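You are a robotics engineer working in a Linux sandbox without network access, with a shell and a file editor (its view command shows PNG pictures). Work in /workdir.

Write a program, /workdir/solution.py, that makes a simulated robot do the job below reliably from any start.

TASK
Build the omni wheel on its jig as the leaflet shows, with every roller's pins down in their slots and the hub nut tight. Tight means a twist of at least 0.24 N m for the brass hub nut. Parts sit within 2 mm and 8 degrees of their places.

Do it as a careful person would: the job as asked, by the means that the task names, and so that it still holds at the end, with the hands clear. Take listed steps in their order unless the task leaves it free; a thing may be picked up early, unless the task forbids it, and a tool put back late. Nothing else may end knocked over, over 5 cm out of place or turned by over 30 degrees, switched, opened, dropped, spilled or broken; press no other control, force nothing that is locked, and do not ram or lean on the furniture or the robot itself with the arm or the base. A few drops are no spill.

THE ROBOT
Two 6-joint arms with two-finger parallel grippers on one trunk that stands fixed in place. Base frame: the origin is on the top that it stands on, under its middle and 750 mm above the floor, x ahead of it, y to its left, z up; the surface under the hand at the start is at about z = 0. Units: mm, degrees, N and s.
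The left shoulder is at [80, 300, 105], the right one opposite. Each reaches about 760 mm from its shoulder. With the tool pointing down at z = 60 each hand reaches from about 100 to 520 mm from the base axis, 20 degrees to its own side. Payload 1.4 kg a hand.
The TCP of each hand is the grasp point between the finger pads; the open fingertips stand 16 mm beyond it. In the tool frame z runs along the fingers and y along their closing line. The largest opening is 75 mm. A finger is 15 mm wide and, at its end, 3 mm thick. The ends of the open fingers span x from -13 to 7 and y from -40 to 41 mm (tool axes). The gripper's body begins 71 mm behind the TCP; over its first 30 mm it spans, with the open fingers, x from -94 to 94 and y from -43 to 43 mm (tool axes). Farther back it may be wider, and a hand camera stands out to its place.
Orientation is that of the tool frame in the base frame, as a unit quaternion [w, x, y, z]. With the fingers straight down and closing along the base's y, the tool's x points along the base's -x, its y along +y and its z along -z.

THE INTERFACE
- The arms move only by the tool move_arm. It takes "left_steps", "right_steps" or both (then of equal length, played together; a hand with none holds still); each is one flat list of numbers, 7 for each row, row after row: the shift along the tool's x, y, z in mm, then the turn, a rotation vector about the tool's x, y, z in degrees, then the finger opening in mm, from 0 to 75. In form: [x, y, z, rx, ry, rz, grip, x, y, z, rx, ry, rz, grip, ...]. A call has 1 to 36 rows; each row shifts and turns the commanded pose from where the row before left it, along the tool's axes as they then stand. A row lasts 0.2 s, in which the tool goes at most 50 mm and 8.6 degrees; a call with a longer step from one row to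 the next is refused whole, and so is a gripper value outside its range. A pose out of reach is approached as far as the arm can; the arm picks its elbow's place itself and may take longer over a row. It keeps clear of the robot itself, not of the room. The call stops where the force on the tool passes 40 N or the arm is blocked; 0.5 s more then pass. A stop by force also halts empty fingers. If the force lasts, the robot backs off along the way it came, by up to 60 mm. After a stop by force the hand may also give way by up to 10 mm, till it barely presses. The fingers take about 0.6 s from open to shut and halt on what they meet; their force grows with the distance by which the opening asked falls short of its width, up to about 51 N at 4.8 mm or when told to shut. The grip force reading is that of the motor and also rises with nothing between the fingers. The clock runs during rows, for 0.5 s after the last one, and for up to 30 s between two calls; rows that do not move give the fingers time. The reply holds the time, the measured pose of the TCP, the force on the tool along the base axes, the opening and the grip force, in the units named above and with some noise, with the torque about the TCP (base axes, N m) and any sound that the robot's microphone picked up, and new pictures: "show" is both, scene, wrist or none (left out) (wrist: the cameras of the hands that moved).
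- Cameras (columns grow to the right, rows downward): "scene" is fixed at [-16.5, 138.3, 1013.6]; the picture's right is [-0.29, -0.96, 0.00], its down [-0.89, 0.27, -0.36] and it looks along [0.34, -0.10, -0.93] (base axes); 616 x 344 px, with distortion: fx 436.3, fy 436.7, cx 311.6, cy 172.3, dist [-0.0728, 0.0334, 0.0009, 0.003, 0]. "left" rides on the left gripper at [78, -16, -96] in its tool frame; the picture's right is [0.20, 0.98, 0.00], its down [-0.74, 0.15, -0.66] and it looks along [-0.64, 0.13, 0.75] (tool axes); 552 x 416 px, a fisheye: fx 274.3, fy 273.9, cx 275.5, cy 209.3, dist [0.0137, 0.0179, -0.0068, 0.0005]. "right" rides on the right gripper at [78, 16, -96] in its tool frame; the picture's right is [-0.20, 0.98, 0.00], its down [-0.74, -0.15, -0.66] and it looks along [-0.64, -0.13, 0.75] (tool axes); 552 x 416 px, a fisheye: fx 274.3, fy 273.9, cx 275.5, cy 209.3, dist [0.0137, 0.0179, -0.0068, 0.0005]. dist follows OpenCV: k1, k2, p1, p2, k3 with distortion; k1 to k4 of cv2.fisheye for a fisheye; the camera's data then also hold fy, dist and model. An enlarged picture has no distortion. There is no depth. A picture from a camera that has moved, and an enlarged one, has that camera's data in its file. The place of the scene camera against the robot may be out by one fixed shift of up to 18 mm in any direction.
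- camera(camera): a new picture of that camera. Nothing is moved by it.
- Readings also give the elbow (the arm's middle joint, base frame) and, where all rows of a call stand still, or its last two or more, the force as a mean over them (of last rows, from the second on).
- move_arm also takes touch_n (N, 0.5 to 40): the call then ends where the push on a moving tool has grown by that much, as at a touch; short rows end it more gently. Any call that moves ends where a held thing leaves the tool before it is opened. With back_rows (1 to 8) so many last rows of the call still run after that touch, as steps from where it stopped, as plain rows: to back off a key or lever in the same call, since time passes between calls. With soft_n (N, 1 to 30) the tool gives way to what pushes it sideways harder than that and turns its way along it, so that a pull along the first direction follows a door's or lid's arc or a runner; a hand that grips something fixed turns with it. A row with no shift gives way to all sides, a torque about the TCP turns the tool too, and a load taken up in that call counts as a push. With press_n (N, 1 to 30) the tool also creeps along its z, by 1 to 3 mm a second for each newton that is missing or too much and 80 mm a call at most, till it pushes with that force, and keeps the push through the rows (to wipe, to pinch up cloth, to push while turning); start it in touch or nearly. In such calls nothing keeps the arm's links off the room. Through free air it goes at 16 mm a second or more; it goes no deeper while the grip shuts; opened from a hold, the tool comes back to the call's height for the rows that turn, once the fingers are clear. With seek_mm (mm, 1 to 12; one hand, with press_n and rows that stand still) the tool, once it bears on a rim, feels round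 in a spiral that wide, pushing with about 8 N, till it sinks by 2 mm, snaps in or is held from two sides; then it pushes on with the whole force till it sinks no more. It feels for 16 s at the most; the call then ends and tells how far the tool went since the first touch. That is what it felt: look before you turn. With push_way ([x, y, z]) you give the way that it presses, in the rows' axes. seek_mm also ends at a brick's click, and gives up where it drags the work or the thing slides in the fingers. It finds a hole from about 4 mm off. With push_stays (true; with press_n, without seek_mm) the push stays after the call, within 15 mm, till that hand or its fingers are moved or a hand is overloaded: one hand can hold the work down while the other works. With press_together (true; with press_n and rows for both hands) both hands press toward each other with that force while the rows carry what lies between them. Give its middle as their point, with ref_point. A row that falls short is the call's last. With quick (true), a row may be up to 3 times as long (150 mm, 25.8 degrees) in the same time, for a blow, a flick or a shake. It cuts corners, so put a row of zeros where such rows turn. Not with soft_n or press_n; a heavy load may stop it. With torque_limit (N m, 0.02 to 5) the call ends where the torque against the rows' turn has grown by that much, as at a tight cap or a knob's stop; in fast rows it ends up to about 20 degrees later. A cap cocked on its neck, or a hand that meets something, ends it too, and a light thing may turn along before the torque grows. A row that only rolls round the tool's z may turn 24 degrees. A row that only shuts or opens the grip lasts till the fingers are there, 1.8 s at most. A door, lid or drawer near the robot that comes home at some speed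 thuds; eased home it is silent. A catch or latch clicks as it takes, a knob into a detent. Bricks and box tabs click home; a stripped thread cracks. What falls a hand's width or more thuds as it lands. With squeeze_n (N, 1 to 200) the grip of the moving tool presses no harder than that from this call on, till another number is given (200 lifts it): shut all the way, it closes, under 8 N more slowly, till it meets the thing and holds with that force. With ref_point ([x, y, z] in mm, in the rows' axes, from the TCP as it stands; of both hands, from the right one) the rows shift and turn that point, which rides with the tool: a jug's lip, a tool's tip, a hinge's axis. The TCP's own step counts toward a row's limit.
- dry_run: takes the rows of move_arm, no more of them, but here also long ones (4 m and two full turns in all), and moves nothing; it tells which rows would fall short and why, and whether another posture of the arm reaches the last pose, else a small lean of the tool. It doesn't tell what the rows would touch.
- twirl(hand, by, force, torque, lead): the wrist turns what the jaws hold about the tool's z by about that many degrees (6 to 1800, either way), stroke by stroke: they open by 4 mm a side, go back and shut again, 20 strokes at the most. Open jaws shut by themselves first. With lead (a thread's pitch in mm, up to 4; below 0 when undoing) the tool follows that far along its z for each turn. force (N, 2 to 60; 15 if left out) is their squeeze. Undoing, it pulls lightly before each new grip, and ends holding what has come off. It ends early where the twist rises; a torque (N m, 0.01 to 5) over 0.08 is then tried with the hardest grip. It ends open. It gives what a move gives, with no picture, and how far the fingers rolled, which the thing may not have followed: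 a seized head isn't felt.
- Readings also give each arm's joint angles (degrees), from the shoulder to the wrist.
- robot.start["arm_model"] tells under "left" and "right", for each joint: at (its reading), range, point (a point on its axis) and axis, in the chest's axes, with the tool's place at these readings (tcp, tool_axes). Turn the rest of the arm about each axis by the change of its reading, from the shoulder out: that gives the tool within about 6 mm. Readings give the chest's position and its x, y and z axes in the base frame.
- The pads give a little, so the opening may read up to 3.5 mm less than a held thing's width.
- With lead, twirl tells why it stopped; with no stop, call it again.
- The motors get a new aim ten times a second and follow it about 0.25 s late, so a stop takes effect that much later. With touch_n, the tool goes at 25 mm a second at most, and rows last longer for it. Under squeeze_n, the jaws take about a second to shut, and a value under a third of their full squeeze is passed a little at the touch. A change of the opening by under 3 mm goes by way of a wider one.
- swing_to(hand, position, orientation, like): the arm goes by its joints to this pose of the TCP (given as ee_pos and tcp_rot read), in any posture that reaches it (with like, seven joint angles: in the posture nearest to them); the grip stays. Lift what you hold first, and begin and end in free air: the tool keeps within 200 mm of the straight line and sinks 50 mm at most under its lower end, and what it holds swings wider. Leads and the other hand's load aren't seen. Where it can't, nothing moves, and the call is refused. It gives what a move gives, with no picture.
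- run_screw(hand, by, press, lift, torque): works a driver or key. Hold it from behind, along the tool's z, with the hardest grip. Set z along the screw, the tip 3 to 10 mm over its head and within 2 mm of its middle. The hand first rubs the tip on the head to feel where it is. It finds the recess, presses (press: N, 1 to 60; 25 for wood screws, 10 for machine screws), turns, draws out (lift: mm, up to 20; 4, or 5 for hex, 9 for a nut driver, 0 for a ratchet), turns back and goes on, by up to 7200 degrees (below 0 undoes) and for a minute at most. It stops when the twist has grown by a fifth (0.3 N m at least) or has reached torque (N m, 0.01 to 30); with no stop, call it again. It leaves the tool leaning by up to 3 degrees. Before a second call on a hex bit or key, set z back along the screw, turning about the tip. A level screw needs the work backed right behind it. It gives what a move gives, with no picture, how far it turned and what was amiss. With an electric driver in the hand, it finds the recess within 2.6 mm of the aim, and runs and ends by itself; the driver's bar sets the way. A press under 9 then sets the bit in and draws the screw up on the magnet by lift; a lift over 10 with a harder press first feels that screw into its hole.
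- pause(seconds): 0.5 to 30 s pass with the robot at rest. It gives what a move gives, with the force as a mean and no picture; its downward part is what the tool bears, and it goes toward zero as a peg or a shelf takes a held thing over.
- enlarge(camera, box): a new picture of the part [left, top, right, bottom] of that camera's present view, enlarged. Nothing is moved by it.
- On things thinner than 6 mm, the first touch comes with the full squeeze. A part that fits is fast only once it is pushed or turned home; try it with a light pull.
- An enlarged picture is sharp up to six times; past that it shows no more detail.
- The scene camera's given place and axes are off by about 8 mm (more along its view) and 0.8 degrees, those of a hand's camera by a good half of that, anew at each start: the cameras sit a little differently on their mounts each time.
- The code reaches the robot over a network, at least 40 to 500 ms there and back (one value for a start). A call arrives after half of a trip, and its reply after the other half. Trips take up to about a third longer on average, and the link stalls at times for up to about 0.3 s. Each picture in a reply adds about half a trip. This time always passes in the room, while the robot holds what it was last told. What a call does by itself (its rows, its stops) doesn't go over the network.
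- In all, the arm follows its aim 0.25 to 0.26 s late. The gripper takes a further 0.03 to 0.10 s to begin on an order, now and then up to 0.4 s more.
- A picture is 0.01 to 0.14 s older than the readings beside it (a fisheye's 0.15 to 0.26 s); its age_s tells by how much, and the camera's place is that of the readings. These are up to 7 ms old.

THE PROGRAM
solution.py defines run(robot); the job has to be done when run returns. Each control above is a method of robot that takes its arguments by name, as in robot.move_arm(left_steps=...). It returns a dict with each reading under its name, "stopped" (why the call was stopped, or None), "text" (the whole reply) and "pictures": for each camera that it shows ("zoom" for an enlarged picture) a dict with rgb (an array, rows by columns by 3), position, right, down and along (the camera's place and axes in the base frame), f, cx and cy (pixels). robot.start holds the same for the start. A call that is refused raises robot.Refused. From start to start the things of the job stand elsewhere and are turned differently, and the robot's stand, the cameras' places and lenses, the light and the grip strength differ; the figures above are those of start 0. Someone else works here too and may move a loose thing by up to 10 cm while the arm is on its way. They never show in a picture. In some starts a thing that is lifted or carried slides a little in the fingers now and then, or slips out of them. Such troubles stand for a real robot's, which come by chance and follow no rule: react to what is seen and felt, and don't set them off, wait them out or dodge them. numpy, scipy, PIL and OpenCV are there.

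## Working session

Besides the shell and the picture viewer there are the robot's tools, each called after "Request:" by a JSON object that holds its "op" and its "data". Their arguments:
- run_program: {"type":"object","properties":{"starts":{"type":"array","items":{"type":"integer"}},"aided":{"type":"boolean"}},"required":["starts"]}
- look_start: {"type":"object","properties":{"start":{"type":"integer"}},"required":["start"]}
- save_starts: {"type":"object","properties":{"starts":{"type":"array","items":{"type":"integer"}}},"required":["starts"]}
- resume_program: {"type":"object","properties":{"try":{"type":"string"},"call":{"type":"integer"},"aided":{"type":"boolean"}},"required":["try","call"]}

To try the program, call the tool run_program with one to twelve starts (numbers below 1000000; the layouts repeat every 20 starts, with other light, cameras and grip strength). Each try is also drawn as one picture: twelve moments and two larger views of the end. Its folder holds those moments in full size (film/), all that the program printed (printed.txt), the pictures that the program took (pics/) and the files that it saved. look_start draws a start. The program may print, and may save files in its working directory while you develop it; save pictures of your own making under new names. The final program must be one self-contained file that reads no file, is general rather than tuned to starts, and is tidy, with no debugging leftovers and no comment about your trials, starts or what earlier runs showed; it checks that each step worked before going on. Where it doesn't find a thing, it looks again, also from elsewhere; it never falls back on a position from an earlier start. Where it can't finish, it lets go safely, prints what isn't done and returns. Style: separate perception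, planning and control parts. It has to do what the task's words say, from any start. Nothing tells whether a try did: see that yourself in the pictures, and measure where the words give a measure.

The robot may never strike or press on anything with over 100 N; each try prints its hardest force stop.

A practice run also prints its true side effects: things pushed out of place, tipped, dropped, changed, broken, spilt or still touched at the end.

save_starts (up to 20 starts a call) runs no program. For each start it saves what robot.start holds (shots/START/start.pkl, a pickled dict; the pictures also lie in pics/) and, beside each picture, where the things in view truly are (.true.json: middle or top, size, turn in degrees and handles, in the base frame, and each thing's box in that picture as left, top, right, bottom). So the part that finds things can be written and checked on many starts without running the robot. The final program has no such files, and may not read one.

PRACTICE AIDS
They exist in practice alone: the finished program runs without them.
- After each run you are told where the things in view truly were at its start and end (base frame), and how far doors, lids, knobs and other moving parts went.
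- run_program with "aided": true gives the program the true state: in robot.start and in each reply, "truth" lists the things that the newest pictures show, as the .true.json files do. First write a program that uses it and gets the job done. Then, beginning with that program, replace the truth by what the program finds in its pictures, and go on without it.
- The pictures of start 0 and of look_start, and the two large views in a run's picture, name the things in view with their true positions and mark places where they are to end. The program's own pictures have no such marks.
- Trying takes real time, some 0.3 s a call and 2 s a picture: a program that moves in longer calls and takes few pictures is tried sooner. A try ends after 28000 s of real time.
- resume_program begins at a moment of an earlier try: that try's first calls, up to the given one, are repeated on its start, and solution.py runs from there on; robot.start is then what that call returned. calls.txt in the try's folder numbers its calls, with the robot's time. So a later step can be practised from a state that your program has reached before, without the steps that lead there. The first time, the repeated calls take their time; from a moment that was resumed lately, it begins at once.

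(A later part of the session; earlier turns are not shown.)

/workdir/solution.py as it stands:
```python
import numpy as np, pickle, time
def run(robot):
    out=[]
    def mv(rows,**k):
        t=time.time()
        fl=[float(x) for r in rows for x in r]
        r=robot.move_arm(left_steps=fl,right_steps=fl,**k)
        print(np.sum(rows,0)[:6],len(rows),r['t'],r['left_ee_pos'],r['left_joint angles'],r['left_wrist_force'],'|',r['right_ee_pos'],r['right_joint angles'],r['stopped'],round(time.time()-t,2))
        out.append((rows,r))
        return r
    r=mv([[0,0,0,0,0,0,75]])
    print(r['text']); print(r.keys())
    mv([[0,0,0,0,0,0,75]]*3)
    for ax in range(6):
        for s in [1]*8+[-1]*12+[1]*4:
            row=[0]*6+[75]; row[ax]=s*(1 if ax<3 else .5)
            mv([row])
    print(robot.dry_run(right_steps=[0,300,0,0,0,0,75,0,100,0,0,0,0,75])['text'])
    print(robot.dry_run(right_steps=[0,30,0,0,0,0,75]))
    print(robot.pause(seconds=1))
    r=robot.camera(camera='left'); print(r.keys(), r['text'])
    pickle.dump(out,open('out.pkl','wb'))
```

```bash
cd /workdir; cut -c1-700 runs/003_start0/printed.txt | sed 's/, / /g; s/  */ /g' | awk 'NR<20 || NR>160 {print; next} {split($0,a,"|"); print a[1]}'
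```

```text
[0 0 0 0 0 0] 1 0.9 [398.3 293.2 112.4] [0.6 25.3 0.0 76.6 78.7 89.2 0.9] [0.1 -0.7 -0.4] | [398.8 -293.6 120.9] [0.5 25.9 0.0 73.7 81.3 89.1 1.0] None 0.94
t: 0.9
left_ee_pos: [398.3 293.2 112.4]
left_tcp_rot: [-0.005 -0.002 1.0 -0.007]
left_wrist_force: [0.1 -0.7 -0.4]
left_mean force: [-0.17 0.0 -0.26]
left_moment: [0.0 0.0 -0.02]
left_grip_width: 75.0
left_grip_force: 0.1
left_joint angles: [0.6 25.3 0.0 76.6 78.7 89.2 0.9]
left_elbow: [194.4 299.0 344.8]
right_ee_pos: [398.8 -293.6 120.9]
right_tcp_rot: [-0.009 0.003 1.0 0.007]
right_wrist_force: [-0.2 -0.1 0.2]
right_mean force: [0.12 0.23 -0.25]
right_moment: [-0.03 -0.03 -0.01]
right_grip_width: 75.0
right_grip_force: 0.1
right_joint angles: [0.5 25.9 0.0 73.7 81.3 89.1 1.0]
right_elbow: [193.4 -299.6 345.1]
left joints allow a turn about the tool's z of: [120.0 -120.0]
right joints allow a turn about the tool's z of: [120.0 -120.0]
chest position: [0.1 -0.0 105.0]
chest axes: [[1.0 0.0 0.0] [0.0 1.0 0.0] [0.0 0.0 1.0]]
dict_keys(['stopped' 'text' 't' 'left_ee_pos' 'left_tcp_rot' 'left_wrist_force' 'left_mean force' 'left_moment' 'left_grip_width' 'left_grip_force' 'left_joint angles' 'left_elbow' 'right_ee_pos' 'right_tcp_rot' 'right_wrist_force' 'right_mean force' 'right_moment' 'right_grip_width' 'right_grip_force' 'right_joint angles' 'right_elbow' "left joints allow a turn about the tool's z of" "right joints allow a turn about the tool's z of" 'chest position' 'chest axes' 'truth' 'pictures'])
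[0 0 0 0 0 0] 3 2.2 [398.3 293.2 112.4] [0.6 25.3 0.0 76.6 78.7 89.2 0.9] [-0.6 0.8 0.9] 
[1 0 0 0 0 0] 1 3.2 [398.3 293.2 112.4] [0.6 25.3 0.0 76.6 78.7 89.2 0.9] [1.3 -0.6 1.0] 
[1 0 0 0 0 0] 1 4.2 [398.4 293.3 112.5] [0.6 25.3 0.0 76.6 78.7 89.2 0.9] [2.4 0.0 1.2] 
[1 0 0 0 0 0] 1 5.1 [397.7 293.0 112.0] [0.7 25.2 0.0 76.7 78.7 89.2 0.9] [5.2 -1.2 1.4] 
[1 0 0 0 0 0] 1 6.1 [397.5 293.4 111.9] [0.6 25.2 0.0 76.8 78.7 89.2 0.8] [4.8 -0.8 2.1] 
[1 0 0 0 0 0] 1 7.1 [395.4 293.1 110.2] [0.6 25.2 0.0 77.3 78.8 89.2 0.9] [6.1 0.1 1.9] 
[1 0 0 0 0 0] 1 8.0 [393.7 293.6 108.6] [0.6 25.2 0.0 77.7 78.7 89.2 0.8] [6.0 0.7 2.2] 
[1 0 0 0 0 0] 1 9.0 [393.2 293.5 108.6] [0.6 25.2 0.0 77.7 78.8 89.2 0.8] [6.4 0.5 2.2] 
[1 0 0 0 0 0] 1 10.0 [391.8 292.9 106.9] [0.7 25.2 0.0 78.3 78.7 89.2 0.9] [6.4 0.6 1.5] 
[-1 0 0 0 0 0] 1 10.9 [391.6 293.0 107.2] [0.7 25.1 0.0 78.3 78.7 89.2 0.9] [5.1 0.2 1.1] 
[-1 0 0 0 0 0] 1 11.9 [391.6 293.4 107.2] [0.6 25.1 0.0 78.3 78.7 89.2 0.8] [5.7 -0.5 0.9] 
[-1 0 0 0 0 0] 1 12.8 [391.6 293.4 107.0] [0.6 25.1 0.0 78.4 78.6 89.2 0.8] [3.3 0.1 -0.4] 
[-1 0 0 0 0 0] 1 13.8 [391.5 293.2 107.0] [0.6 25.1 0.0 78.4 78.6 89.2 0.9] [1.7 0.0 -1.0] 
[-1 0 0 0 0 0] 1 14.8 [391.4 293.6 106.9] [0.6 25.1 0.0 78.4 78.6 89.2 0.8] [-1.7 -0.1 -1.7] 
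[-1 0 0 0 0 0] 1 15.7 [391.4 293.6 106.9] [0.6 25.1 0.0 78.4 78.6 89.2 0.8] [-3.0 0.1 -1.8] 
[-1 0 0 0 0 0] 1 16.7 [392.3 293.4 107.9] [0.6 25.1 0.0 78.2 78.6 89.2 0.8] [-3.1 -0.5 -2.7] 
[-1 0 0 0 0 0] 1 17.7 [393.5 293.4 108.5] [0.6 25.1 0.0 77.9 78.6 89.2 0.9] [-4.5 -0.2 -2.5] 
[-1 0 0 0 0 0] 1 18.7 [393.6 293.4 108.5] [0.6 25.1 0.0 77.9 78.6 89.2 0.9] [-3.8 -0.2 -2.1] 
[-1 0 0 0 0 0] 1 19.7 [395.6 293.1 110.3] [0.6 25.1 0.0 77.4 78.6 89.2 0.9] [-4.6 0.4 -1.5] 
[-1 0 0 0 0 0] 1 20.6 [396.7 293.0 111.1] [0.7 25.1 0.0 77.2 78.6 89.2 0.9] [-5.5 -1.1 -2.7] 
[-1 0 0 0 0 0] 1 21.6 [398.6 293.5 112.7] [0.6 25.1 0.0 76.7 78.6 89.2 0.8] [-6.1 -0.3 -2.9] 
[1 0 0 0 0 0] 1 22.6 [399.1 293.4 113.1] [0.6 25.1 0.0 76.6 78.6 89.2 0.9] [-5.1 -0.2 -2.5] 
[1 0 0 0 0 0] 1 23.5 [399.0 292.9 113.1] [0.7 25.1 0.0 76.6 78.6 89.2 0.9] [-4.0 0.2 -1.4] 
[1 0 0 0 0 0] 1 24.5 [399.1 292.9 113.2] [0.7 25.1 0.0 76.5 78.6 89.2 0.9] [-1.9 -0.9 -1.5] 
[1 0 0 0 0 0] 1 25.5 [399.2 293.0 113.3] [0.6 25.1 0.0 76.5 78.6 89.2 0.9] [-1.2 -0.7 -0.2] 
[0 1 0 0 0 0] 1 26.4 [399.2 293.0 113.3] [0.7 25.1 0.0 76.5 78.6 89.2 0.9] [-0.2 -0.9 0.3] 
[0 1 0 0 0 0] 1 27.4 [399.1 293.5 113.5] [0.5 25.1 0.0 76.5 78.6 89.2 0.8] [0.5 0.1 0.4] 
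[0 1 0 0 0 0] 1 28.4 [399.0 293.9 113.4] [0.5 25.1 0.0 76.5 78.6 89.2 0.8] [0.1 -1.2 1.0] 
[0 1 0 0 0 0] 1 29.4 [399.0 294.0 113.4] [0.5 25.1 0.0 76.5 78.6 89.2 0.8] [0.7 0.6 1.1] 
[0 1 0 0 0 0] 1 30.4 [399.1 294.5 113.3] [0.4 25.1 0.0 76.5 78.6 89.2 0.8] [-0.3 0.1 -0.7] 
[0 1 0 0 0 0] 1 31.3 [399.2 296.5 113.4] [0.2 25.1 0.0 76.5 78.6 89.2 0.6] [0.8 -0.6 0.4] 
[0 1 0 0 0 0] 1 32.3 [399.0 297.0 113.2] [0.1 25.1 0.0 76.5 78.6 89.2 0.5] [-1.0 -0.6 0.1] 
[0 1 0 0 0 0] 1 33.2 [399.2 297.9 113.2] [-0.1 25.1 0.0 76.5 78.6 89.2 0.4] [-2.0 -0.5 0.7] 
[ 0 -1 0 0 0 0] 1 34.2 [399.2 297.9 113.2] [-0.1 25.1 0.0 76.5 78.6 89.2 0.4] [0.3 -1.0 0.5] 
[ 0 -1 0 0 0 0] 1 35.1 [399.2 298.0 113.2] [-0.1 25.1 0.0 76.5 78.6 89.2 0.4] [0.7 -0.8 0.3] 
[ 0 -1 0 0 0 0] 1 36.1 [399.1 297.8 113.1] [-0.1 25.1 0.0 76.5 78.6 89.2 0.4] [-0.5 -0.6 0.3] 
[ 0 -1 0 0 0 0] 1 37.1 [399.0 297.2 113.3] [0.0 25.1 0.0 76.5 78.6 89.2 0.4] [-0.3 -0.6 0.1] 
[ 0 -1 0 0 0 0] 1 38.0 [399.2 296.8 113.1] [0.1 25.1 0.0 76.5 78.6 89.2 0.4] [0.6 -0.2 0.0] 
[ 0 -1 0 0 0 0] 1 39.0 [399.2 296.4 113.0] [0.2 25.1 0.0 76.5 78.6 89.2 0.4] [0.7 1.1 0.6] 
[ 0 -1 0 0 0 0] 1 40.0 [399.1 295.6 113.0] [0.3 25.1 0.0 76.6 78.6 89.2 0.5] [-0.8 0.3 0.1] 
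[ 0 -1 0 0 0 0] 1 40.9 [399.2 295.5 113.0] [0.3 25.1 0.0 76.6 78.6 89.2 0.5] [0.0 0.6 0.3] 
[ 0 -1 0 0 0 0] 1 41.9 [399.2 295.3 113.0] [0.3 25.1 0.0 76.6 78.6 89.2 0.5] [0.1 1.0 0.6] 
[ 0 -1 0 0 0 0] 1 42.9 [399.0 294.4 113.1] [0.5 25.1 0.0 76.6 78.6 89.2 0.5] [0.0 1.4 1.0] 
[ 0 -1 0 0 0 0] 1 43.8 [398.8 293.4 113.0] [0.6 25.1 0.0 76.6 78.6 89.2 0.7] [0.1 0.7 0.3] 
[ 0 -1 0 0 0 0] 1 44.8 [399.0 292.3 113.1] [0.8 25.1 0.0 76.6 78.6 89.2 0.8] [0.1 0.9 -0.8] 
[0 1 0 0 0 0] 1 45.8 [398.9 292.3 113.1] [0.8 25.1 0.0 76.6 78.6 89.2 0.8] [-1.2 0.5 0.1] 
[0 1 0 0 0 0] 1 46.7 [399.1 292.3 113.0] [0.8 25.1 0.0 76.6 78.6 89.2 0.8] [-1.0 0.0 -0.9] 
[0 1 0 0 0 0] 1 47.7 [399.0 292.5 113.0] [0.8 25.1 0.0 76.6 78.6 89.2 0.8] [-1.4 0.4 -0.6] 
[0 1 0 0 0 0] 1 48.6 [399.2 293.1 112.9] [0.7 25.1 0.0 76.6 78.6 89.2 0.8] [1.0 -0.6 0.0] 
[0 0 1 0 0 0] 1 49.6 [399.4 293.4 112.9] [0.6 25.1 0.0 76.6 78.5 89.2 0.7] [1.0 0.1 1.2] 
[0 0 1 0 0 0] 1 50.6 [399.3 293.4 112.8] [0.6 25.1 0.0 76.6 78.5 89.2 0.7] [0.7 -0.7 1.5] 
[0 0 1 0 0 0] 1 51.5 [399.5 293.6 112.7] [0.6 25.2 0.0 76.6 78.5 89.2 0.7] [0.9 -1.1 0.3] 
[0 0 1 0 0 0] 1 52.5 [399.4 293.7 112.6] [0.6 25.2 0.0 76.6 78.4 89.2 0.7] [2.5 0.6 1.3] 
[0 0 1 0 0 0] 1 53.5 [399.5 293.2 111.8] [0.7 25.2 0.0 76.8 78.3 89.2 0.8] [1.8 0.1 1.7] 
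[0 0 1 0 0 0] 1 54.5 [398.7 293.5 109.7] [0.6 25.2 0.0 77.3 77.9 89.2 0.7] [3.2 -0.2 2.2] 
[0 0 1 0 0 0] 1 55.4 [399.0 293.5 109.5] [0.6 25.2 0.0 77.3 77.8 89.2 0.7] [3.6 0.3 1.8] 
[0 0 1 0 0 0] 1 56.4 [398.7 294.0 108.2] [0.6 25.2 0.0 77.6 77.6 89.2 0.7] [3.2 0.6 2.3] 
[ 0 0 -1 0 0 0] 1 57.3 [398.6 293.2 108.2] [0.7 25.2 0.0 77.7 77.6 89.2 0.8] [0.1 -0.3 0.3] 
[ 0 0 -1 0 0 0] 1 58.3 [398.5 293.3 108.2] [0.7 25.2 0.0 77.7 77.6 89.2 0.8] [0.0 0.0 -0.1] 
[ 0 0 -1 0 0 0] 1 59.3 [398.4 293.3 108.2] [0.6 25.2 0.0 77.7 77.6 89.2 0.8] [-0.2 -0.3 -0.4] 
[ 0 0 -1 0 0 0] 1 60.2 [398.3 293.4 108.3] [0.6 25.2 0.0 77.7 77.7 89.2 0.8] [-0.2 0.2 -0.1] 
[ 0 0 -1 0 0 0] 1 61.2 [398.2 293.5 108.3] [0.6 25.2 0.0 77.7 77.7 89.2 0.8] [-0.6 -0.5 -1.3] 
[ 0 0 -1 0 0 0] 1 62.2 [398.1 293.5 108.4] [0.6 25.2 0.0 77.7 77.8 89.2 0.8] [-2.3 0.4 -1.3] 
[ 0 0 -1 0 0 0] 1 63.1 [397.7 293.3 108.6] [0.6 25.2 0.0 77.6 77.9 89.2 0.8] [-3.1 -0.1 -1.7] 
[ 0 0 -1 0 0 0] 1 64.1 [396.5 293.5 108.7] [0.6 25.1 0.0 77.6 78.1 89.2 0.8] [-5.0 -0.1 -3.6] 
[ 0 0 -1 0 0 0] 1 65.1 [396.2 293.8 108.9] [0.6 25.2 0.0 77.6 78.2 89.2 0.7] [-4.3 0.0 -2.2] 
[ 0 0 -1 0 0 0] 1 66.0 [396.0 293.3 109.8] [0.6 25.1 0.0 77.5 78.4 89.2 0.8] [-3.9 0.5 -3.0] 
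[ 0 0 -1 0 0 0] 1 67.0 [396.6 293.7 111.5] [0.6 25.1 0.0 77.0 78.7 89.2 0.7] [-4.0 0.3 -3.6] 
[ 0 0 -1 0 0 0] 1 68.0 [396.3 293.3 111.7] [0.6 25.1 0.0 77.0 78.8 89.2 0.8] [-4.5 0.4 -2.9] 
[0 0 1 0 0 0] 1 68.9 [396.4 293.3 111.8] [0.6 25.1 0.0 76.9 78.8 89.2 0.8] [-4.4 0.5 -3.3] 
[0 0 1 0 0 0] 1 69.9 [396.6 293.7 112.0] [0.6 25.1 0.0 76.9 78.8 89.2 0.7] [-2.3 0.2 -1.5] 
[0 0 1 0 0 0] 1 70.9 [396.7 293.4 112.0] [0.6 25.1 0.0 76.9 78.8 89.2 0.8] [-1.7 -0.7 -0.9] 
[0 0 1 0 0 0] 1 71.9 [396.9 293.3 111.9] [0.6 25.2 0.0 76.9 78.8 89.2 0.8] [-1.3 1.3 -1.5] 
[0. 0. 0. 0.5 0. 0. ] 1 72.9 [397.4 294.2 111.7] [0.4 25.2 0.0 76.9 78.7 89.1 0.7] [-0.4 0.7 0.6] 
[0. 0. 0. 0.5 0. 0. ] 1 73.8 [397.4 293.8 111.7] [0.4 25.2 0.0 76.9 78.7 88.9 0.7] [0.5 -0.4 -0.2] 
[0. 0. 0. 0.5 0. 0. ] 1 74.8 [397.0 293.0 111.9] [0.4 25.2 0.0 76.9 78.7 88.6 0.7] [0.3 -0.1 0.0] 
[0. 0. 0. 0.5 0. 0. ] 1 75.8 [397.1 293.3 112.0] [0.2 25.2 0.0 76.9 78.7 88.2 0.6] [1.5 0.2 -0.5] 
[0. 0. 0. 0.5 0. 0. ] 1 76.7 [397.1 292.7 112.1] [0.1 25.2 0.0 76.9 78.7 87.8 0.6] [1.6 -0.4 1.1] 
[0. 0. 0. 0.5 0. 0. ] 1 77.7 [397.1 293.9 112.1] [-0.4 25.2 0.0 76.9 78.8 87.1 0.3] [-0.4 -0.6 -0.6] 
[0. 0. 0. 0.5 0. 0. ] 1 78.8 [397.1 293.5 112.2] [-0.5 25.2 0.0 76.9 78.8 86.8 0.0] [-1.2 -0.8 -0.7] 
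[0. 0. 0. 0.5 0. 0. ] 1 79.7 [397.0 292.9 112.2] [-0.7 25.2 0.0 76.9 78.8 86.1 -0.4] [-2.1 -1.3 -2.0] 
[ 0. 0. 0. -0.5 0. 0. ] 1 80.7 [397.0 292.8 112.2] [-0.7 25.2 0.0 76.9 78.8 86.0 -0.4] [-2.6 -1.1 -1.4] 
[ 0. 0. 0. -0.5 0. 0. ] 1 81.7 [397.0 292.8 112.2] [-0.7 25.2 0.0 76.9 78.8 86.0 -0.4] [-3.6 -0.1 -2.1] 
[ 0. 0. 0. -0.5 0. 0. ] 1 82.6 [397.2 292.4 112.5] [-0.6 25.2 0.0 76.8 78.8 86.1 -0.3] [-2.3 0.3 -0.7] 
[ 0. 0. 0. -0.5 0. 0. ] 1 83.6 [397.5 292.3 112.5] [-0.5 25.2 0.0 76.8 78.7 86.3 -0.3] [-0.9 0.7 0.2] 
[ 0. 0. 0. -0.5 0. 0. ] 1 84.6 [397.2 293.7 112.0] [-0.4 25.2 0.0 76.8 78.8 87.0 -0.3] [-0.9 1.2 -2.2] 
[ 0. 0. 0. -0.5 0. 0. ] 1 85.5 [397.5 294.8 112.3] [-0.3 25.2 0.0 76.8 78.7 87.5 -0.3] [-0.6 1.1 -1.2] 
[ 0. 0. 0. -0.5 0. 0. ] 1 86.5 [397.6 295.3 112.3] [-0.3 25.2 0.0 76.8 78.7 87.8 -0.3] [0.7 1.0 0.5] 
[ 0. 0. 0. -0.5 0. 0. ] 1 87.4 [397.3 294.4 112.3] [0.0 25.2 0.0 76.8 78.8 88.2 0.2] [-1.4 0.9 -0.2] 
[ 0. 0. 0. -0.5 0. 0. ] 1 88.4 [397.4 294.7 112.1] [0.4 25.2 0.0 76.8 78.7 89.0 0.4] [-1.1 0.6 -0.8] 
[ 0. 0. 0. -0.5 0. 0. ] 1 89.4 [397.4 294.9 112.1] [0.4 25.2 0.0 76.8 78.7 89.2 0.4] [-1.5 1.4 -0.4] 
[ 0. 0. 0. -0.5 0. 0. ] 1 90.4 [397.3 293.4 112.2] [1.0 25.2 0.0 76.8 78.7 90.0 0.8] [0.0 0.8 -0.9] 
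[ 0. 0. 0. -0.5 0. 0. ] 1 91.6 [397.3 293.9 112.2] [1.0 25.2 0.0 76.8 78.8 90.3 1.3] [-1.1 0.9 -0.3] 
[0. 0. 0. 0.5 0. 0. ] 1 92.6 [397.5 293.9 112.2] [1.1 25.2 0.0 76.8 78.7 90.4 1.2] [0.8 1.1 0.7] 
[0. 0. 0. 0.5 0. 0. ] 1 93.5 [397.3 294.0 112.1] [1.0 25.2 0.0 76.8 78.7 90.4 1.2] [-2.0 0.5 0.0] 
[0. 0. 0. 0.5 0. 0. ] 1 94.5 [397.8 294.8 111.9] [0.8 25.2 0.0 76.8 78.7 90.2 1.2] [0.6 0.1 -0.6] 
[0. 0. 0. 0.5 0. 0. ] 1 95.5 [397.7 294.6 111.9] [0.7 25.2 0.0 76.8 78.7 90.0 1.1] [0.0 -1.1 0.5] 
[0. 0. 0. 0. 0.5 0. ] 1 96.4 [397.3 294.2 112.1] [0.8 25.2 0.0 76.8 78.8 89.9 1.2] [-2.7 0.5 -0.9] 
[0. 0. 0. 0. 0.5 0. ] 1 97.4 [395.9 294.3 112.6] [0.7 25.2 0.0 76.7 79.1 89.8 1.2] [-7.4 -0.1 -4.0] 
[0. 0. 0. 0. 0.5 0. ] 1 98.3 [396.3 294.2 114.8] [0.7 25.2 0.0 76.1 79.7 89.7 1.1] [-6.4 0.0 -3.6] 
[0. 0. 0. 0. 0.5 0. ] 1 99.3 [396.2 294.0 113.6] [0.7 25.9 0.0 75.6 80.2 89.7 1.1] [-7.2 -0.6 -2.8] 
[0. 0. 0. 0. 0.5 0. ] 1 100.3 [396.6 294.0 114.8] [0.7 26.4 0.0 74.6 81.0 89.7 1.1] [-7.1 -0.5 -2.9] 
[0. 0. 0. 0. 0.5 0. ] 1 101.2 [396.6 294.0 113.8] [0.7 27.0 0.0 74.1 81.6 89.7 1.1] [-6.7 -0.4 -2.6] 
[0. 0. 0. 0. 0.5 0. ] 1 102.2 [397.0 293.8 113.9] [0.7 27.6 0.0 73.4 82.2 89.7 1.2] [-7.2 0.1 -2.7] 
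[0. 0. 0. 0. 0.5 0. ] 1 103.3 [396.8 294.0 114.3] [0.7 28.1 0.0 72.6 83.0 89.7 1.1] [-7.4 -0.8 -3.1] 
[ 0. 0. 0. 0. -0.5 0. ] 1 104.2 [396.6 294.2 114.8] [0.7 28.2 0.0 72.5 83.1 89.7 1.2] [-2.2 -0.3 -0.1] 
[ 0. 0. 0. 0. -0.5 0. ] 1 105.2 [397.0 294.2 114.9] [0.7 28.2 0.0 72.4 83.1 89.7 1.1] [1.2 0.0 0.8] 
[ 0. 0. 0. 0. -0.5 0. ] 1 106.1 [397.1 294.3 114.9] [0.7 28.1 0.0 72.4 83.1 89.7 1.1] [1.5 0.0 0.7] 
[ 0. 0. 0. 0. -0.5 0. ] 1 107.1 [399.5 294.2 114.1] [0.7 28.1 0.0 72.5 82.4 89.7 1.1] [4.0 -0.4 2.0] 
[ 0. 0. 0. 0. -0.5 0. ] 1 108.2 [398.9 294.1 109.5] [0.7 28.1 0.0 73.5 81.6 89.7 1.1] [6.2 -1.1 3.0] 
[ 0. 0. 0. 0. -0.5 0. ] 1 109.1 [399.3 293.8 107.6] [0.8 28.1 0.0 74.0 81.1 89.7 1.2] [8.0 -0.5 1.9] 
[ 0. 0. 0. 0. -0.5 0. ] 1 110.1 [399.2 293.9 106.4] [0.7 27.8 0.0 74.7 80.4 89.7 1.1] [6.8 0.0 1.7] 
[ 0. 0. 0. 0. -0.5 0. ] 1 111.1 [399.1 294.1 106.3] [0.7 27.2 0.0 75.5 79.6 89.7 1.1] [7.0 0.1 1.9] 
[ 0. 0. 0. 0. -0.5 0. ] 1 112.1 [399.2 294.1 106.1] [0.7 26.8 0.0 76.0 79.1 89.7 1.1] [7.2 -0.2 1.9] 
[ 0. 0. 0. 0. -0.5 0. ] 1 113.3 [399.4 294.1 106.4] [0.7 26.2 0.0 76.7 78.4 89.6 1.1] [7.5 -0.2 1.9] 
[ 0. 0. 0. 0. -0.5 0. ] 1 114.4 [400.1 294.1 106.6] [0.7 25.8 0.0 77.2 77.7 89.6 1.1] [7.0 -0.8 2.0] 
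[ 0. 0. 0. 0. -0.5 0. ] 1 115.4 [398.9 294.0 106.5] [0.7 25.2 0.0 78.0 77.2 89.6 1.1] [7.2 0.4 2.1] 
[0. 0. 0. 0. 0.5 0. ] 1 116.3 [398.8 293.8 106.4] [0.7 25.2 0.0 78.0 77.2 89.7 1.1] [5.9 0.1 1.7] 
[0. 0. 0. 0. 0.5 0. ] 1 117.3 [398.2 293.8 106.2] [0.8 25.2 0.0 78.1 77.3 89.7 1.2] [2.1 -0.3 0.1] 
[0. 0. 0. 0. 0.5 0. ] 1 118.2 [397.1 294.3 106.5] [0.6 25.2 0.0 78.1 77.6 89.6 1.1] [-2.7 -1.2 -2.5] 
[0. 0. 0. 0. 0.5 0. ] 1 119.2 [396.7 294.2 108.1] [0.6 25.2 0.0 77.7 78.0 89.6 1.1] [-3.9 -1.2 -2.2] 
[0. 0. 0. 0. 0. 0.5] 1 120.2 [396.0 294.2 108.6] [0.6 25.2 0.0 77.7 78.2 89.6 1.1] [-4.0 -0.4 -3.1] 
[0. 0. 0. 0. 0. 0.5] 1 121.2 [395.9 294.4 108.7] [0.7 25.2 0.0 77.6 78.3 89.6 0.6] [-3.5 -0.3 -3.8] 
[0. 0. 0. 0. 0. 0.5] 1 122.1 [395.8 294.7 108.8] [0.7 25.2 0.0 77.6 78.3 89.6 0.2] [-3.7 -0.9 -2.5] 
[0. 0. 0. 0. 0. 0.5] 1 123.1 [396.8 295.0 110.3] [0.7 25.2 0.0 77.3 78.4 89.6 -0.2] [-4.2 -0.1 -3.1] 
[0. 0. 0. 0. 0. 0.5] 1 124.0 [396.8 294.6 110.5] [0.8 25.2 0.0 77.2 78.5 89.6 -0.6] [-2.0 -0.5 -2.6] 
[0. 0. 0. 0. 0. 0.5] 1 125.0 [397.1 294.9 110.6] [0.8 25.2 0.0 77.2 78.4 89.6 -1.0] [-0.6 0.2 -1.4] 
[0. 0. 0. 0. 0. 0.5] 1 126.0 [397.1 295.2 110.5] [0.8 25.2 0.0 77.2 78.4 89.6 -1.5] [-2.2 -0.2 -2.0] 
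[0. 0. 0. 0. 0. 0.5] 1 127.0 [397.2 295.3 110.5] [0.9 25.2 0.0 77.2 78.4 89.6 -1.8] [-2.6 1.3 -0.7] 
[ 0. 0. 0. 0. 0. -0.5] 1 127.9 [397.3 295.4 110.7] [0.9 25.2 0.0 77.2 78.4 89.6 -2.0] [-0.4 0.0 -1.2] 
[ 0. 0. 0. 0. 0. -0.5] 1 128.9 [397.2 295.2 110.6] [0.9 25.2 0.0 77.2 78.4 89.6 -1.9] [-1.8 0.1 -0.9] 
[ 0. 0. 0. 0. 0. -0.5] 1 129.8 [397.3 295.3 110.7] [0.9 25.2 0.0 77.1 78.4 89.6 -1.9] [-1.7 -0.1 -1.4] 
[ 0. 0. 0. 0. 0. -0.5] 1 130.8 [397.3 295.3 110.7] [0.8 25.2 0.0 77.1 78.4 89.6 -1.6] [-1.5 0.2 -1.2] 
[ 0. 0. 0. 0. 0. -0.5] 1 131.8 [397.1 295.2 110.7] [0.8 25.2 0.0 77.2 78.5 89.6 -1.2] [-3.4 0.3 -2.3] 
[ 0. 0. 0. 0. 0. -0.5] 1 132.8 [397.7 295.0 110.6] [0.8 25.2 0.0 77.1 78.4 89.6 -0.9] [0.3 -0.9 -0.7] 
[ 0. 0. 0. 0. 0. -0.5] 1 133.9 [397.4 295.1 110.5] [0.7 25.2 0.0 77.1 78.5 89.6 -0.4] [-3.4 -0.4 -1.9] | [398.7 -292.6 120.7] [0.3 25.7 0.0 74.1 81.1 88.6 2.2] None 0.55
[ 0. 0. 0. 0. 0. -0.5] 1 134.8 [397.7 294.8 110.7] [0.7 25.2 0.0 77.1 78.4 89.6 0.0] [0.5 0.0 -0.2] | [398.7 -292.6 120.6] [0.3 25.7 0.0 74.1 81.0 88.6 1.8] None 0.53
[ 0. 0. 0. 0. 0. -0.5] 1 135.8 [397.4 294.6 110.5] [0.6 25.2 0.0 77.1 78.5 89.6 0.6] [-3.9 0.3 -2.3] | [398.6 -293.0 120.6] [0.3 25.7 0.0 74.1 81.1 88.6 1.1] None 0.55
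[ 0. 0. 0. 0. 0. -0.5] 1 136.7 [397.4 294.5 110.6] [0.6 25.2 0.0 77.1 78.5 89.6 0.7] [-1.7 0.5 -1.5] | [398.7 -293.1 121.1] [0.4 25.7 0.0 74.1 81.1 88.6 0.8] None 0.81
[ 0. 0. 0. 0. 0. -0.5] 1 137.7 [397.4 294.2 110.6] [0.6 25.2 0.0 77.1 78.5 89.6 1.3] [-3.3 -0.2 -1.8] | [398.8 -293.3 121.1] [0.4 25.7 0.0 74.1 81.1 88.6 0.3] None 0.52
[ 0. 0. 0. 0. 0. -0.5] 1 138.7 [397.5 293.7 110.7] [0.6 25.2 0.0 77.1 78.5 89.6 1.9] [-2.9 -0.3 -1.1] | [399.0 -293.6 121.1] [0.4 25.7 0.0 74.0 81.0 88.6 -0.3] None 0.58
[0. 0. 0. 0. 0. 0.5] 1 139.6 [397.5 293.7 110.7] [0.6 25.2 0.0 77.1 78.5 89.6 2.0] [-4.2 -0.5 -1.4] | [399.1 -293.6 121.1] [0.4 25.7 0.0 74.0 81.0 88.6 -0.3] None 0.56
[0. 0. 0. 0. 0. 0.5] 1 140.6 [397.6 293.7 110.8] [0.6 25.2 0.0 77.0 78.5 89.6 2.0] [-4.2 -0.9 -2.0] | [399.1 -293.6 121.1] [0.4 25.7 0.0 74.0 81.0 88.6 -0.3] None 0.55
[0. 0. 0. 0. 0. 0.5] 1 141.5 [397.7 293.7 110.9] [0.6 25.2 0.0 77.0 78.5 89.6 1.9] [-1.4 -0.5 -1.1] | [399.1 -293.9 121.0] [0.4 25.7 0.0 74.0 81.0 88.6 -0.3] None 0.58
[0. 0. 0. 0. 0. 0.5] 1 142.5 [397.6 293.9 111.0] [0.6 25.2 0.0 77.0 78.5 89.6 1.5] [-3.2 -1.6 -2.0] | [399.1 -294.0 121.0] [0.3 25.7 0.0 74.0 81.0 88.6 0.0] None 0.64
right hand would fall short: row 1 2 (row 1: joint 4 at its end (1 is at the shoulder); short by 110.0 mm and 0.0 degrees; no clear posture reaches the last pose from here; it does with the tool turned by [30.0 0.0 -1.0] degrees about the base axes)
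{'stopped': None 'text': 'every row is in reach' 'every row is in reach': '' 'truth': [{'name': 'steel wheel jig' 'centre': [292.0 58.0 13.0] 'size': [123.0 123.0 26.0] 'yaw': -4.0 'tilt': 0 'foot_top_z': [0.0 26.0]} {'name': 'grey hub plate' 'centre': [244.0 321.0 34.0] 'size': [118.0 112.0 60.0] 'yaw': -94.0 'tilt': 0 'foot_top_z': [4.0 64.0]} {'name': 'blue middle plate' 'centre': [306.0 449.0 15.0] 'size': [118.0 118.0 22.0] 'yaw': -80.0 'tilt': 0 'foot_top_z': [4.0 26.0]} {'name': 'white cover plate' 'centre': [386.0 315.0 11.0] 'size': [112.0 118.0 14.0] 'yaw': -104.0 'tilt': 0 'foot_top_z': [4.0 18.0]} {'name': 'red roller' 'centre': [25
{'stopped': None 'text': 't: 144.8\nleft_ee_pos: [397.7 294.0 111.1]\nleft_tcp_rot: [-0.006 -0.007 1.0 -0.003]\nleft_wrist_force: [-2.3 -0.4 -0.9]\nleft_mean force: [-2.8 -0.38 -1.09]\nleft_moment: [0.02 -0.06 0.05]\nleft_grip_width: 75.0\nleft_grip_force: 0.1\nleft_joint angles: [0.6 25.2 0.0 77.0 78.5 89.6 1.4]\nleft_elbow: [191.9 299.8 346.2]\nright_ee_pos: [399.1 -294.0 121.0]\nright_tcp_rot: [-0.006 -0.002 1.0 0.012]\nright_wrist_force: [0.8 0.0 0.6]\nright_mean force: [1.36 -0.08 0.58]\nright_moment: [0.01 0.01 0.06]\nright_grip_width: 75.0\nright_grip_force: 0.0\nright_joint angles: [0.3 25.7 0.0 74.0 81.0 88.6 0.1]\nright_elbow: [195.5 -297.0 34
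dict_keys(['stopped' 'text' 'taken' 'truth' 'pictures']) taken
```

```bash
cd /workdir; cat > dev.py <<'EOF'
import pickle,cv2,numpy as np,glob,json
np.set_printoptions(precision=2,suppress=True,linewidth=170)
def mont(ims,n,path,scale=1):
    if scale!=1: ims=[cv2.resize(i,None,fx=scale,fy=scale,interpolation=cv2.INTER_AREA) for i in ims]
    h=max(i.shape[0] for i in ims);w=max(i.shape[1] for i in ims)
    R=-(-len(ims)//n);m=np.zeros((R*h,n*w,3),np.uint8)
    for k,i in enumerate(ims): m[k//n*h:k//n*h+i.shape[0],k%n*w:k%n*w+i.shape[1]]=i
    cv2.imwrite(path,m[...,::-1])
def ld(p): return pickle.load(open(glob.glob(p)[0],'rb'))
EOF
python3 -c "
from dev import *
from scipy.spatial.transform import Rotation as Rot
for i in range(0,20,2):
    s=ld(f'shots/{i}/start.pkl')
    for h in ('left','right'):
        m=s['arm_model'][h]
        P=np.array(m['point']);A=np.array(m['axis']);q=np.array(m['at'])
        q0=np.array([0,0,0,90,90,90,0.])
        T=np.eye(4);pts=[]
        for j in (0,1,3,4,5,6):
            pts.append(T[:3,:3]@P[j]+T[:3,3])
            R=Rot.from_rotvec(A[j]/np.linalg.norm(A[j])*np.radians(q0[j]-q[j])).as_matrix();M=np.eye(4);M[:3,:3]=R;M[:3,3]=P[j]-R@P[j];T=T@M
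        if i<3: print(np.array(pts).ravel(),T[:3,:3]@m['tcp']+T[:3,3],(T[:3,:3]@np.array(m['tool_axes']).T).ravel()*100)
        p=s['pictures'][h]
        w,x,y,z=s[h+'_tcp_rot'];R=Rot.from_quat([x,y,z,w]).as_matrix()
        C=np.array([p['right'],p['down'],p['along']]).T
        R=np.array(m['tool_axes']).T
        print(i,h,s[h+'_ee_pos'],s[h+'_tcp_rot'],R.T@(p['position']-s[h+'_ee_pos']),Rot.from_matrix(R.T@C).as_rotvec(degrees=True),p['f'],p['fy'],p['cx'],p['cy'],p['rgb'].shape,p['model'],s['chest position'])
"
```

```text
[ 60.   300.   -40.9   80.   300.01  -0.    79.94 299.98 264.02 324.95 299.97 324.01 364.43 299.97 250.02 325.   299.96 214.7 ] [280.99 299.97  83.71] [-100.      0.02    0.      0.01  100.      0.01   -0.01    0.01 -100.01]
0 left [398.2, 293.5, 112.4] [-0.005, -0.003, 1.0, -0.007] [ 78.3  -16.6  -97.36] [-34.27 -27.95  74.71] 274.3 273.9 275.5 209.3 (416, 552, 3) fisheye [0.1, -0.0, 105.0]
[  60.   -300.    -40.9    80.   -299.97    0.     80.02 -299.98  264.01  325.02 -299.97  324.06  364.47 -300.01  250.06  325.01 -299.97  214.74] [ 281.   -299.99   83.69] [-100.     -0.     -0.01   -0.01  100.      0.01    0.01    0.   -100.  ]
0 right [398.7, -293.9, 120.9] [-0.01, 0.004, 1.0, 0.007] [ 78.14  17.08 -96.93] [-29.39 -36.26  96.83] 274.3 273.9 275.5 209.3 (416, 552, 3) fisheye [0.1, -0.0, 105.0]
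[ 60.   300.   -40.9   80.   299.94   0.    80.02 300.01 264.01 325.   299.94 323.99 364.5  300.   250.01 324.98 300.01 214.68] [280.92 299.96  83.66] [-100.      0.01   -0.02    0.01  100.      0.      0.02    0.01 -100.  ]
2 left [397.8, 292.4, 123.8] [-0.005, -0.003, 1.0, -0.008] [ 80.19 -16.23 -95.45] [-34.29 -28.04  74.72] 274.3 273.9 275.5 209.3 (416, 552, 3) fisheye [0.0, 0.0, 104.9]
[  60.   -300.    -40.9    80.   -300.     -0.     79.99 -300.02  264.04  325.02 -300.03  324.05  364.44 -300.01  249.99  325.03 -300.    214.74] [ 280.95 -300.05   83.7 ] [-100.      0.01    0.      0.01  100.      0.01    0.      0.   -100.  ]
2 right [397.9, -293.7, 123.0] [-0.007, 0.003, 1.0, 0.007] [ 78.44  15.33 -96.91] [-29.44 -36.32  96.83] 274.3 273.9 275.5 209.3 (416, 552, 3) fisheye [0.0, 0.0, 104.9]
4 left [397.7, 293.5, 114.3] [-0.005, -0.004, 1.0, -0.008] [ 78.65 -15.97 -96.95] [-34.3  -27.98  74.71] 274.3 273.9 275.5 209.3 (416, 552, 3) fisheye [0.1, -0.1, 104.8]
4 right [397.6, -293.5, 121.9] [-0.009, 0.003, 1.0, 0.008] [ 77.51  16.19 -96.64] [-29.44 -36.3   96.83] 274.3 273.9 275.5 209.3 (416, 552, 3) fisheye [0.1, -0.1, 104.8]
6 left [397.8, 293.4, 112.7] [-0.005, -0.003, 1.0, -0.008] [ 77.58 -16.44 -97.26] [-34.35 -28.    74.57] 274.3 273.9 275.5 209.3 (416, 552, 3) fisheye [0.0, 0.2, 105.0]
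6 right [398.5, -293.4, 121.1] [-0.009, 0.002, 1.0, 0.006] [ 79.22  16.33 -96.7 ] [-29.51 -36.28  96.69] 274.3 273.9 275.5 209.3 (416, 552, 3) fisheye [0.0, 0.2, 105.0]
8 left [398.6, 293.6, 113.5] [-0.003, -0.003, 1.0, -0.007] [ 78.85 -15.85 -96.96] [-34.43 -28.    74.75] 274.3 273.9 275.5 209.3 (416, 552, 3) fisheye [-0.0, 0.1, 105.0]
8 right [398.4, -293.4, 122.5] [-0.007, 0.004, 1.0, 0.007] [ 77.54  15.91 -96.86] [-29.59 -36.26  96.88] 274.3 273.9 275.5 209.3 (416, 552, 3) fisheye [-0.0, 0.1, 105.0]
10 left [398.4, 293.3, 112.9] [-0.003, -0.003, 1.0, -0.007] [ 78.79 -16.04 -97.28] [-34.34 -27.9   74.61] 274.3 273.9 275.5 209.3 (416, 552, 3) fisheye [0.1, 0.1, 104.8]
10 right [397.9, -292.8, 121.5] [-0.01, 0.002, 1.0, 0.008] [ 77.2   15.55 -96.66] [-29.49 -36.19  96.74] 274.3 273.9 275.5 209.3 (416, 552, 3) fisheye [0.1, 0.1, 104.8]
12 left [397.9, 293.8, 113.5] [-0.005, -0.005, 1.0, -0.006] [ 78.41 -15.75 -97.45] [-34.44 -28.    74.76] 274.3 273.9 275.5 209.3 (416, 552, 3) fisheye [0.0, 0.1, 105.0]
12 right [398.8, -293.5, 120.8] [-0.009, 0.005, 1.0, 0.007] [ 77.44  15.54 -96.66] [-29.6  -36.25  96.89] 274.3 273.9 275.5 209.3 (416, 552, 3) fisheye [0.0, 0.1, 105.0]
14 left [396.7, 293.3, 112.2] [-0.006, -0.003, 1.0, -0.008] [ 78.39 -15.66 -97.3 ] [-34.36 -27.88  74.65] 274.3 273.9 275.5 209.3 (416, 552, 3) fisheye [-0.1, -0.0, 105.0]
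14 right [398.4, -293.4, 121.2] [-0.01, 0.004, 1.0, 0.008] [ 77.9   15.21 -96.61] [-29.48 -36.18  96.76] 274.3 273.9 275.5 209.3 (416, 552, 3) fisheye [-0.1, -0.0, 105.0]
16 left [396.8, 293.8, 112.9] [-0.006, -0.004, 1.0, -0.006] [ 73.58 -15.66 -91.48] [-34.28 -27.94  74.66] 274.3 273.9 275.5 209.3 (416, 552, 3) fisheye [0.1, -0.1, 104.9]
16 right [399.5, -293.4, 120.9] [-0.008, 0.004, 1.0, 0.007] [ 78.21  17.   -96.72] [-29.42 -36.24  96.77] 274.3 273.9 275.5 209.3 (416, 552, 3) fisheye [0.1, -0.1, 104.9]
18 left [398.6, 294.5, 113.3] [-0.003, -0.003, 1.0, -0.005] [ 78.38 -15.78 -97.47] [-34.32 -27.94  74.66] 274.3 273.9 275.5 209.3 (416, 552, 3) fisheye [-0.1, 0.0, 104.9]
18 right [398.8, -293.5, 121.7] [-0.008, 0.003, 1.0, 0.007] [ 77.51  15.48 -96.59] [-29.48 -36.22  96.76] 274.3 273.9 275.5 209.3 (416, 552, 3) fisheye [-0.1, 0.0, 104.9]
```

```bash
mkdir -p /workdir/src; cd /workdir; cat > src/x_base.py <<'EOF'
import numpy as np, cv2, pickle, time
from scipy.spatial.transform import Rotation as Rot
np.set_printoptions(precision=2,suppress=True,linewidth=170)
def rot(v): return Rot.from_rotvec(np.radians(np.asarray(v,float))).as_matrix()
def rotvec(R): return Rot.from_matrix(R[:3,:3]).as_rotvec(degrees=True)
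def pose(p=(0,0,0),R=None):
    T=np.eye(4);T[:3,3]=p
    if R is not None: T[:3,:3]=R
    return T
inv=np.linalg.inv
def app(T,P): return np.asarray(P,float)@T[:3,:3].T+T[:3,3]
DOWN=np.diag([-1.,1,-1])
J6=[0,1,3,4,5,6]
class Chain:
    def __init__(s,m,chest):
        s.q0=np.array(m['at'])[J6]; s.P=np.array(m['point'])[J6]+chest
        A=np.array(m['axis'])[J6]; s.A=A/np.linalg.norm(A,axis=1)[:,None]
        s.lim=np.array(m['range'])[J6]
        s.T0=pose(np.array(m['tcp'])+chest,Rot.from_matrix(np.array(m['tool_axes']).T).as_matrix())
    def fk(s,q,jac=False):
        T=np.eye(4);ax=[];pt=[]
        Rs=rot(s.A*(q-s.q0)[:,None])
        for j in range(6):
            ax.append(T[:3,:3]@s.A[j]);pt.append(app(T,s.P[j]))
            T=T@pose(s.P[j]-Rs[j]@s.P[j],Rs[j])
        T=T@s.T0
        if not jac: return T
        ax=np.array(ax)
        return T,np.vstack([np.radians(np.cross(ax,T[:3,3]-np.array(pt))).T,ax.T])
    def ik(s,G,q):
        q=np.array(q,float)
        for _ in range(60):
            T,J=s.fk(q,True);e=np.r_[G[:3,3]-T[:3,3],rotvec(G[:3,:3]@T[:3,:3].T)]
            if abs(e).max()<1e-3: return q
            d=np.linalg.solve(J.T@J+1e-4*np.eye(6),J.T@e)
            q=np.clip(q+d*min(1,20/abs(d).max()),s.lim[:,0],s.lim[:,1])
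        return None
def campose(p): return pose(p['position'],Rot.from_matrix(np.array([p['right'],p['down'],p['along']]).T).as_matrix())
LOG=[]
class Arm:
    def __init__(s,robot,h):
        s.r=robot;s.h=h;s.ch=Chain(robot.start['arm_model'][h],np.array([0,0,105.]));s.read(robot.start);s.cmd=s.T.copy();s.qc=s.q.copy();s.grip=75
        s.fish=robot.start['pictures'][h]; s.X=inv(s.T)@campose(s.fish); s.X[:3,3]=[78,-16 if h=='left' else 16,-96.8]
    def read(s,r):
        s.last=r;s.q=np.array(r[s.h+'_joint angles'])[J6];w,x,y,z=r[s.h+'_tcp_rot']
        s.T=pose(r[s.h+'_ee_pos'],Rot.from_quat([x,y,z,w]).as_matrix())
    def log(s,tag,r):
        LOG.append(dict(tag=tag,h=s.h,cmd=s.cmd.copy(),qc=s.qc.copy(),q=s.q.copy(),T=s.T.copy(),r=r,grip=s.grip))
        print(tag,s.h,r['t'],s.T[:3,3],'lag',s.qc-s.q,r[s.h+'_wrist_force'],r[s.h+'_grip_width'],r['stopped'])
    def swing(s,G):
        q=s.ch.ik(G,s.ch.q0); assert q is not None
        x,y,z,w=Rot.from_matrix(G[:3,:3]).as_quat()
        r=s.r.swing_to(hand=s.h,position=G[:3,3].tolist(),orientation=[w,x,y,z],like=np.insert(q,2,0).tolist())
        s.cmd=G.copy();s.qc=q;s.read(r);s.log('swing',r);return r
    def path(s,Gs,grip=None,step=30,ang=7,tag='move',**k):
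        if grip is not None: s.grip=grip
        rows=[];C=s.cmd
        for G in Gs:
            v=rotvec(C[:3,:3].T@G[:3,:3]);d=G[:3,3]-C[:3,3]
            n=max(1,int(np.ceil(max(np.linalg.norm(d)/step,np.linalg.norm(v)/ang))));C0=C
            for i in range(1,n+1):
                N=pose(C0[:3,3]+d*i/n,C0[:3,:3]@rot(v*i/n));D=inv(C)@N
                rows.append([*D[:3,3],*rotvec(D),s.grip]);C=N
        for i in range(0,len(rows),36):
            r=s.r.move_arm(**{s.h+'_steps':[float(x) for w in rows[i:i+36] for x in w]},**k)
        s.cmd=C;q=s.ch.ik(C,s.qc)
        if q is None: print('NO IK')
        else: s.qc=q
        s.read(r);s.log(tag,r);return r
    def zoom(s,P,rad,tag='',cam=None):
        c=app(inv(s.T@s.X),P) if cam is None else np.array(cam,float)
        f=s.fish;th=np.arctan2(np.hypot(*c[:2]),c[2]);u=c[:2]/max(1e-9,np.hypot(*c[:2]))*th*f['f']+[f['cx'],f['cy']]
        a=f['f']*np.arctan(rad/np.linalg.norm(c))
        H,W=f['rgb'].shape[:2]
        box=[int(max(0,u[0]-a)),int(max(0,u[1]-a)),int(min(W,u[0]+a)),int(min(H,u[1]+a))]
        r=s.r.enlarge(camera=s.h,box=box);p=r['pictures']['zoom']
        LOG.append(dict(tag='pic',name=tag,h=s.h,pic=p,q=s.q.copy(),qc=s.qc.copy(),T=s.T.copy(),truth=r.get('truth'),box=box,width=s.last[s.h+'_grip_width']))
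        return p
def save(): pickle.dump(LOG,open('log.pkl','wb'))
EOF
cat > src/x1.py <<'EOF'
def run(robot):
    try: go(robot)
    finally: save()
def go(robot):
    L=Arm(robot,'left');R=Arm(robot,'right')
    tr={t['name'].split()[1]:t for t in robot.start['truth']}
    r=L.swing(pose([350,290,150],DOWN)); print(r['text'])
    R.swing(pose([350,-290,150],DOWN))
    tr['nut']=dict(centre=[385,200,7],foot_top_z=[0,14])
    for name in ('cover','middle','hub','wheel'):
        t=tr[name];c=np.array(t['centre'],float);c[2]=t['foot_top_z'][0]+14
        az=np.degrees(np.arctan2(c[1]-300,c[0]-60))
        for yaw,off,hgt,rad in ((-75,20,65,70),(0,20,65,70),(75,20,65,70),(40,-30,45,70),(-40,-30,45,70)):
            Rm=rot([0,0,az+yaw])@DOWN
            G=pose(c+[0,0,hgt+(35 if name=='hub' else 0)]-Rm[:,0]*off,Rm)
            if L.ch.ik(G,L.ch.q0) is None: print('skip',name,yaw);continue
            U=L.cmd.copy();U[2,3]=130;V=G.copy();V[2,3]=130
            L.path([U,V,G,G,G])
            L.zoom(c,rad,name)
            if yaw in (0,40,-75): L.zoom(c+[0,0,t['foot_top_z'][1]-c[2]-5],32,name+'_c')
    U=L.cmd.copy();U[2,3]=160
    L.path([U,pose([300,130,160],DOWN)])
    # each hand looks at the other
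    G=pose([300,-90,170],rot([0,0,90])@rot([0,-45,0])@DOWN)
    R.swing(G)
    for yaw,g in ((0,20),(-90,20),(-90,75),(45,20)):
        L.path([pose([300,130,160],rot([0,0,yaw])@DOWN)]*4,grip=g)
        R.zoom([300,130,215],115,'grip')
    for g in (75,50,36,25,19,10,0):
        L.path([L.cmd]*4,grip=g)
        L.zoom(L.T[:3,3],62,'fing')
EOF
cat src/x_base.py src/x1.py > solution.py
```

```text
(no output)
```

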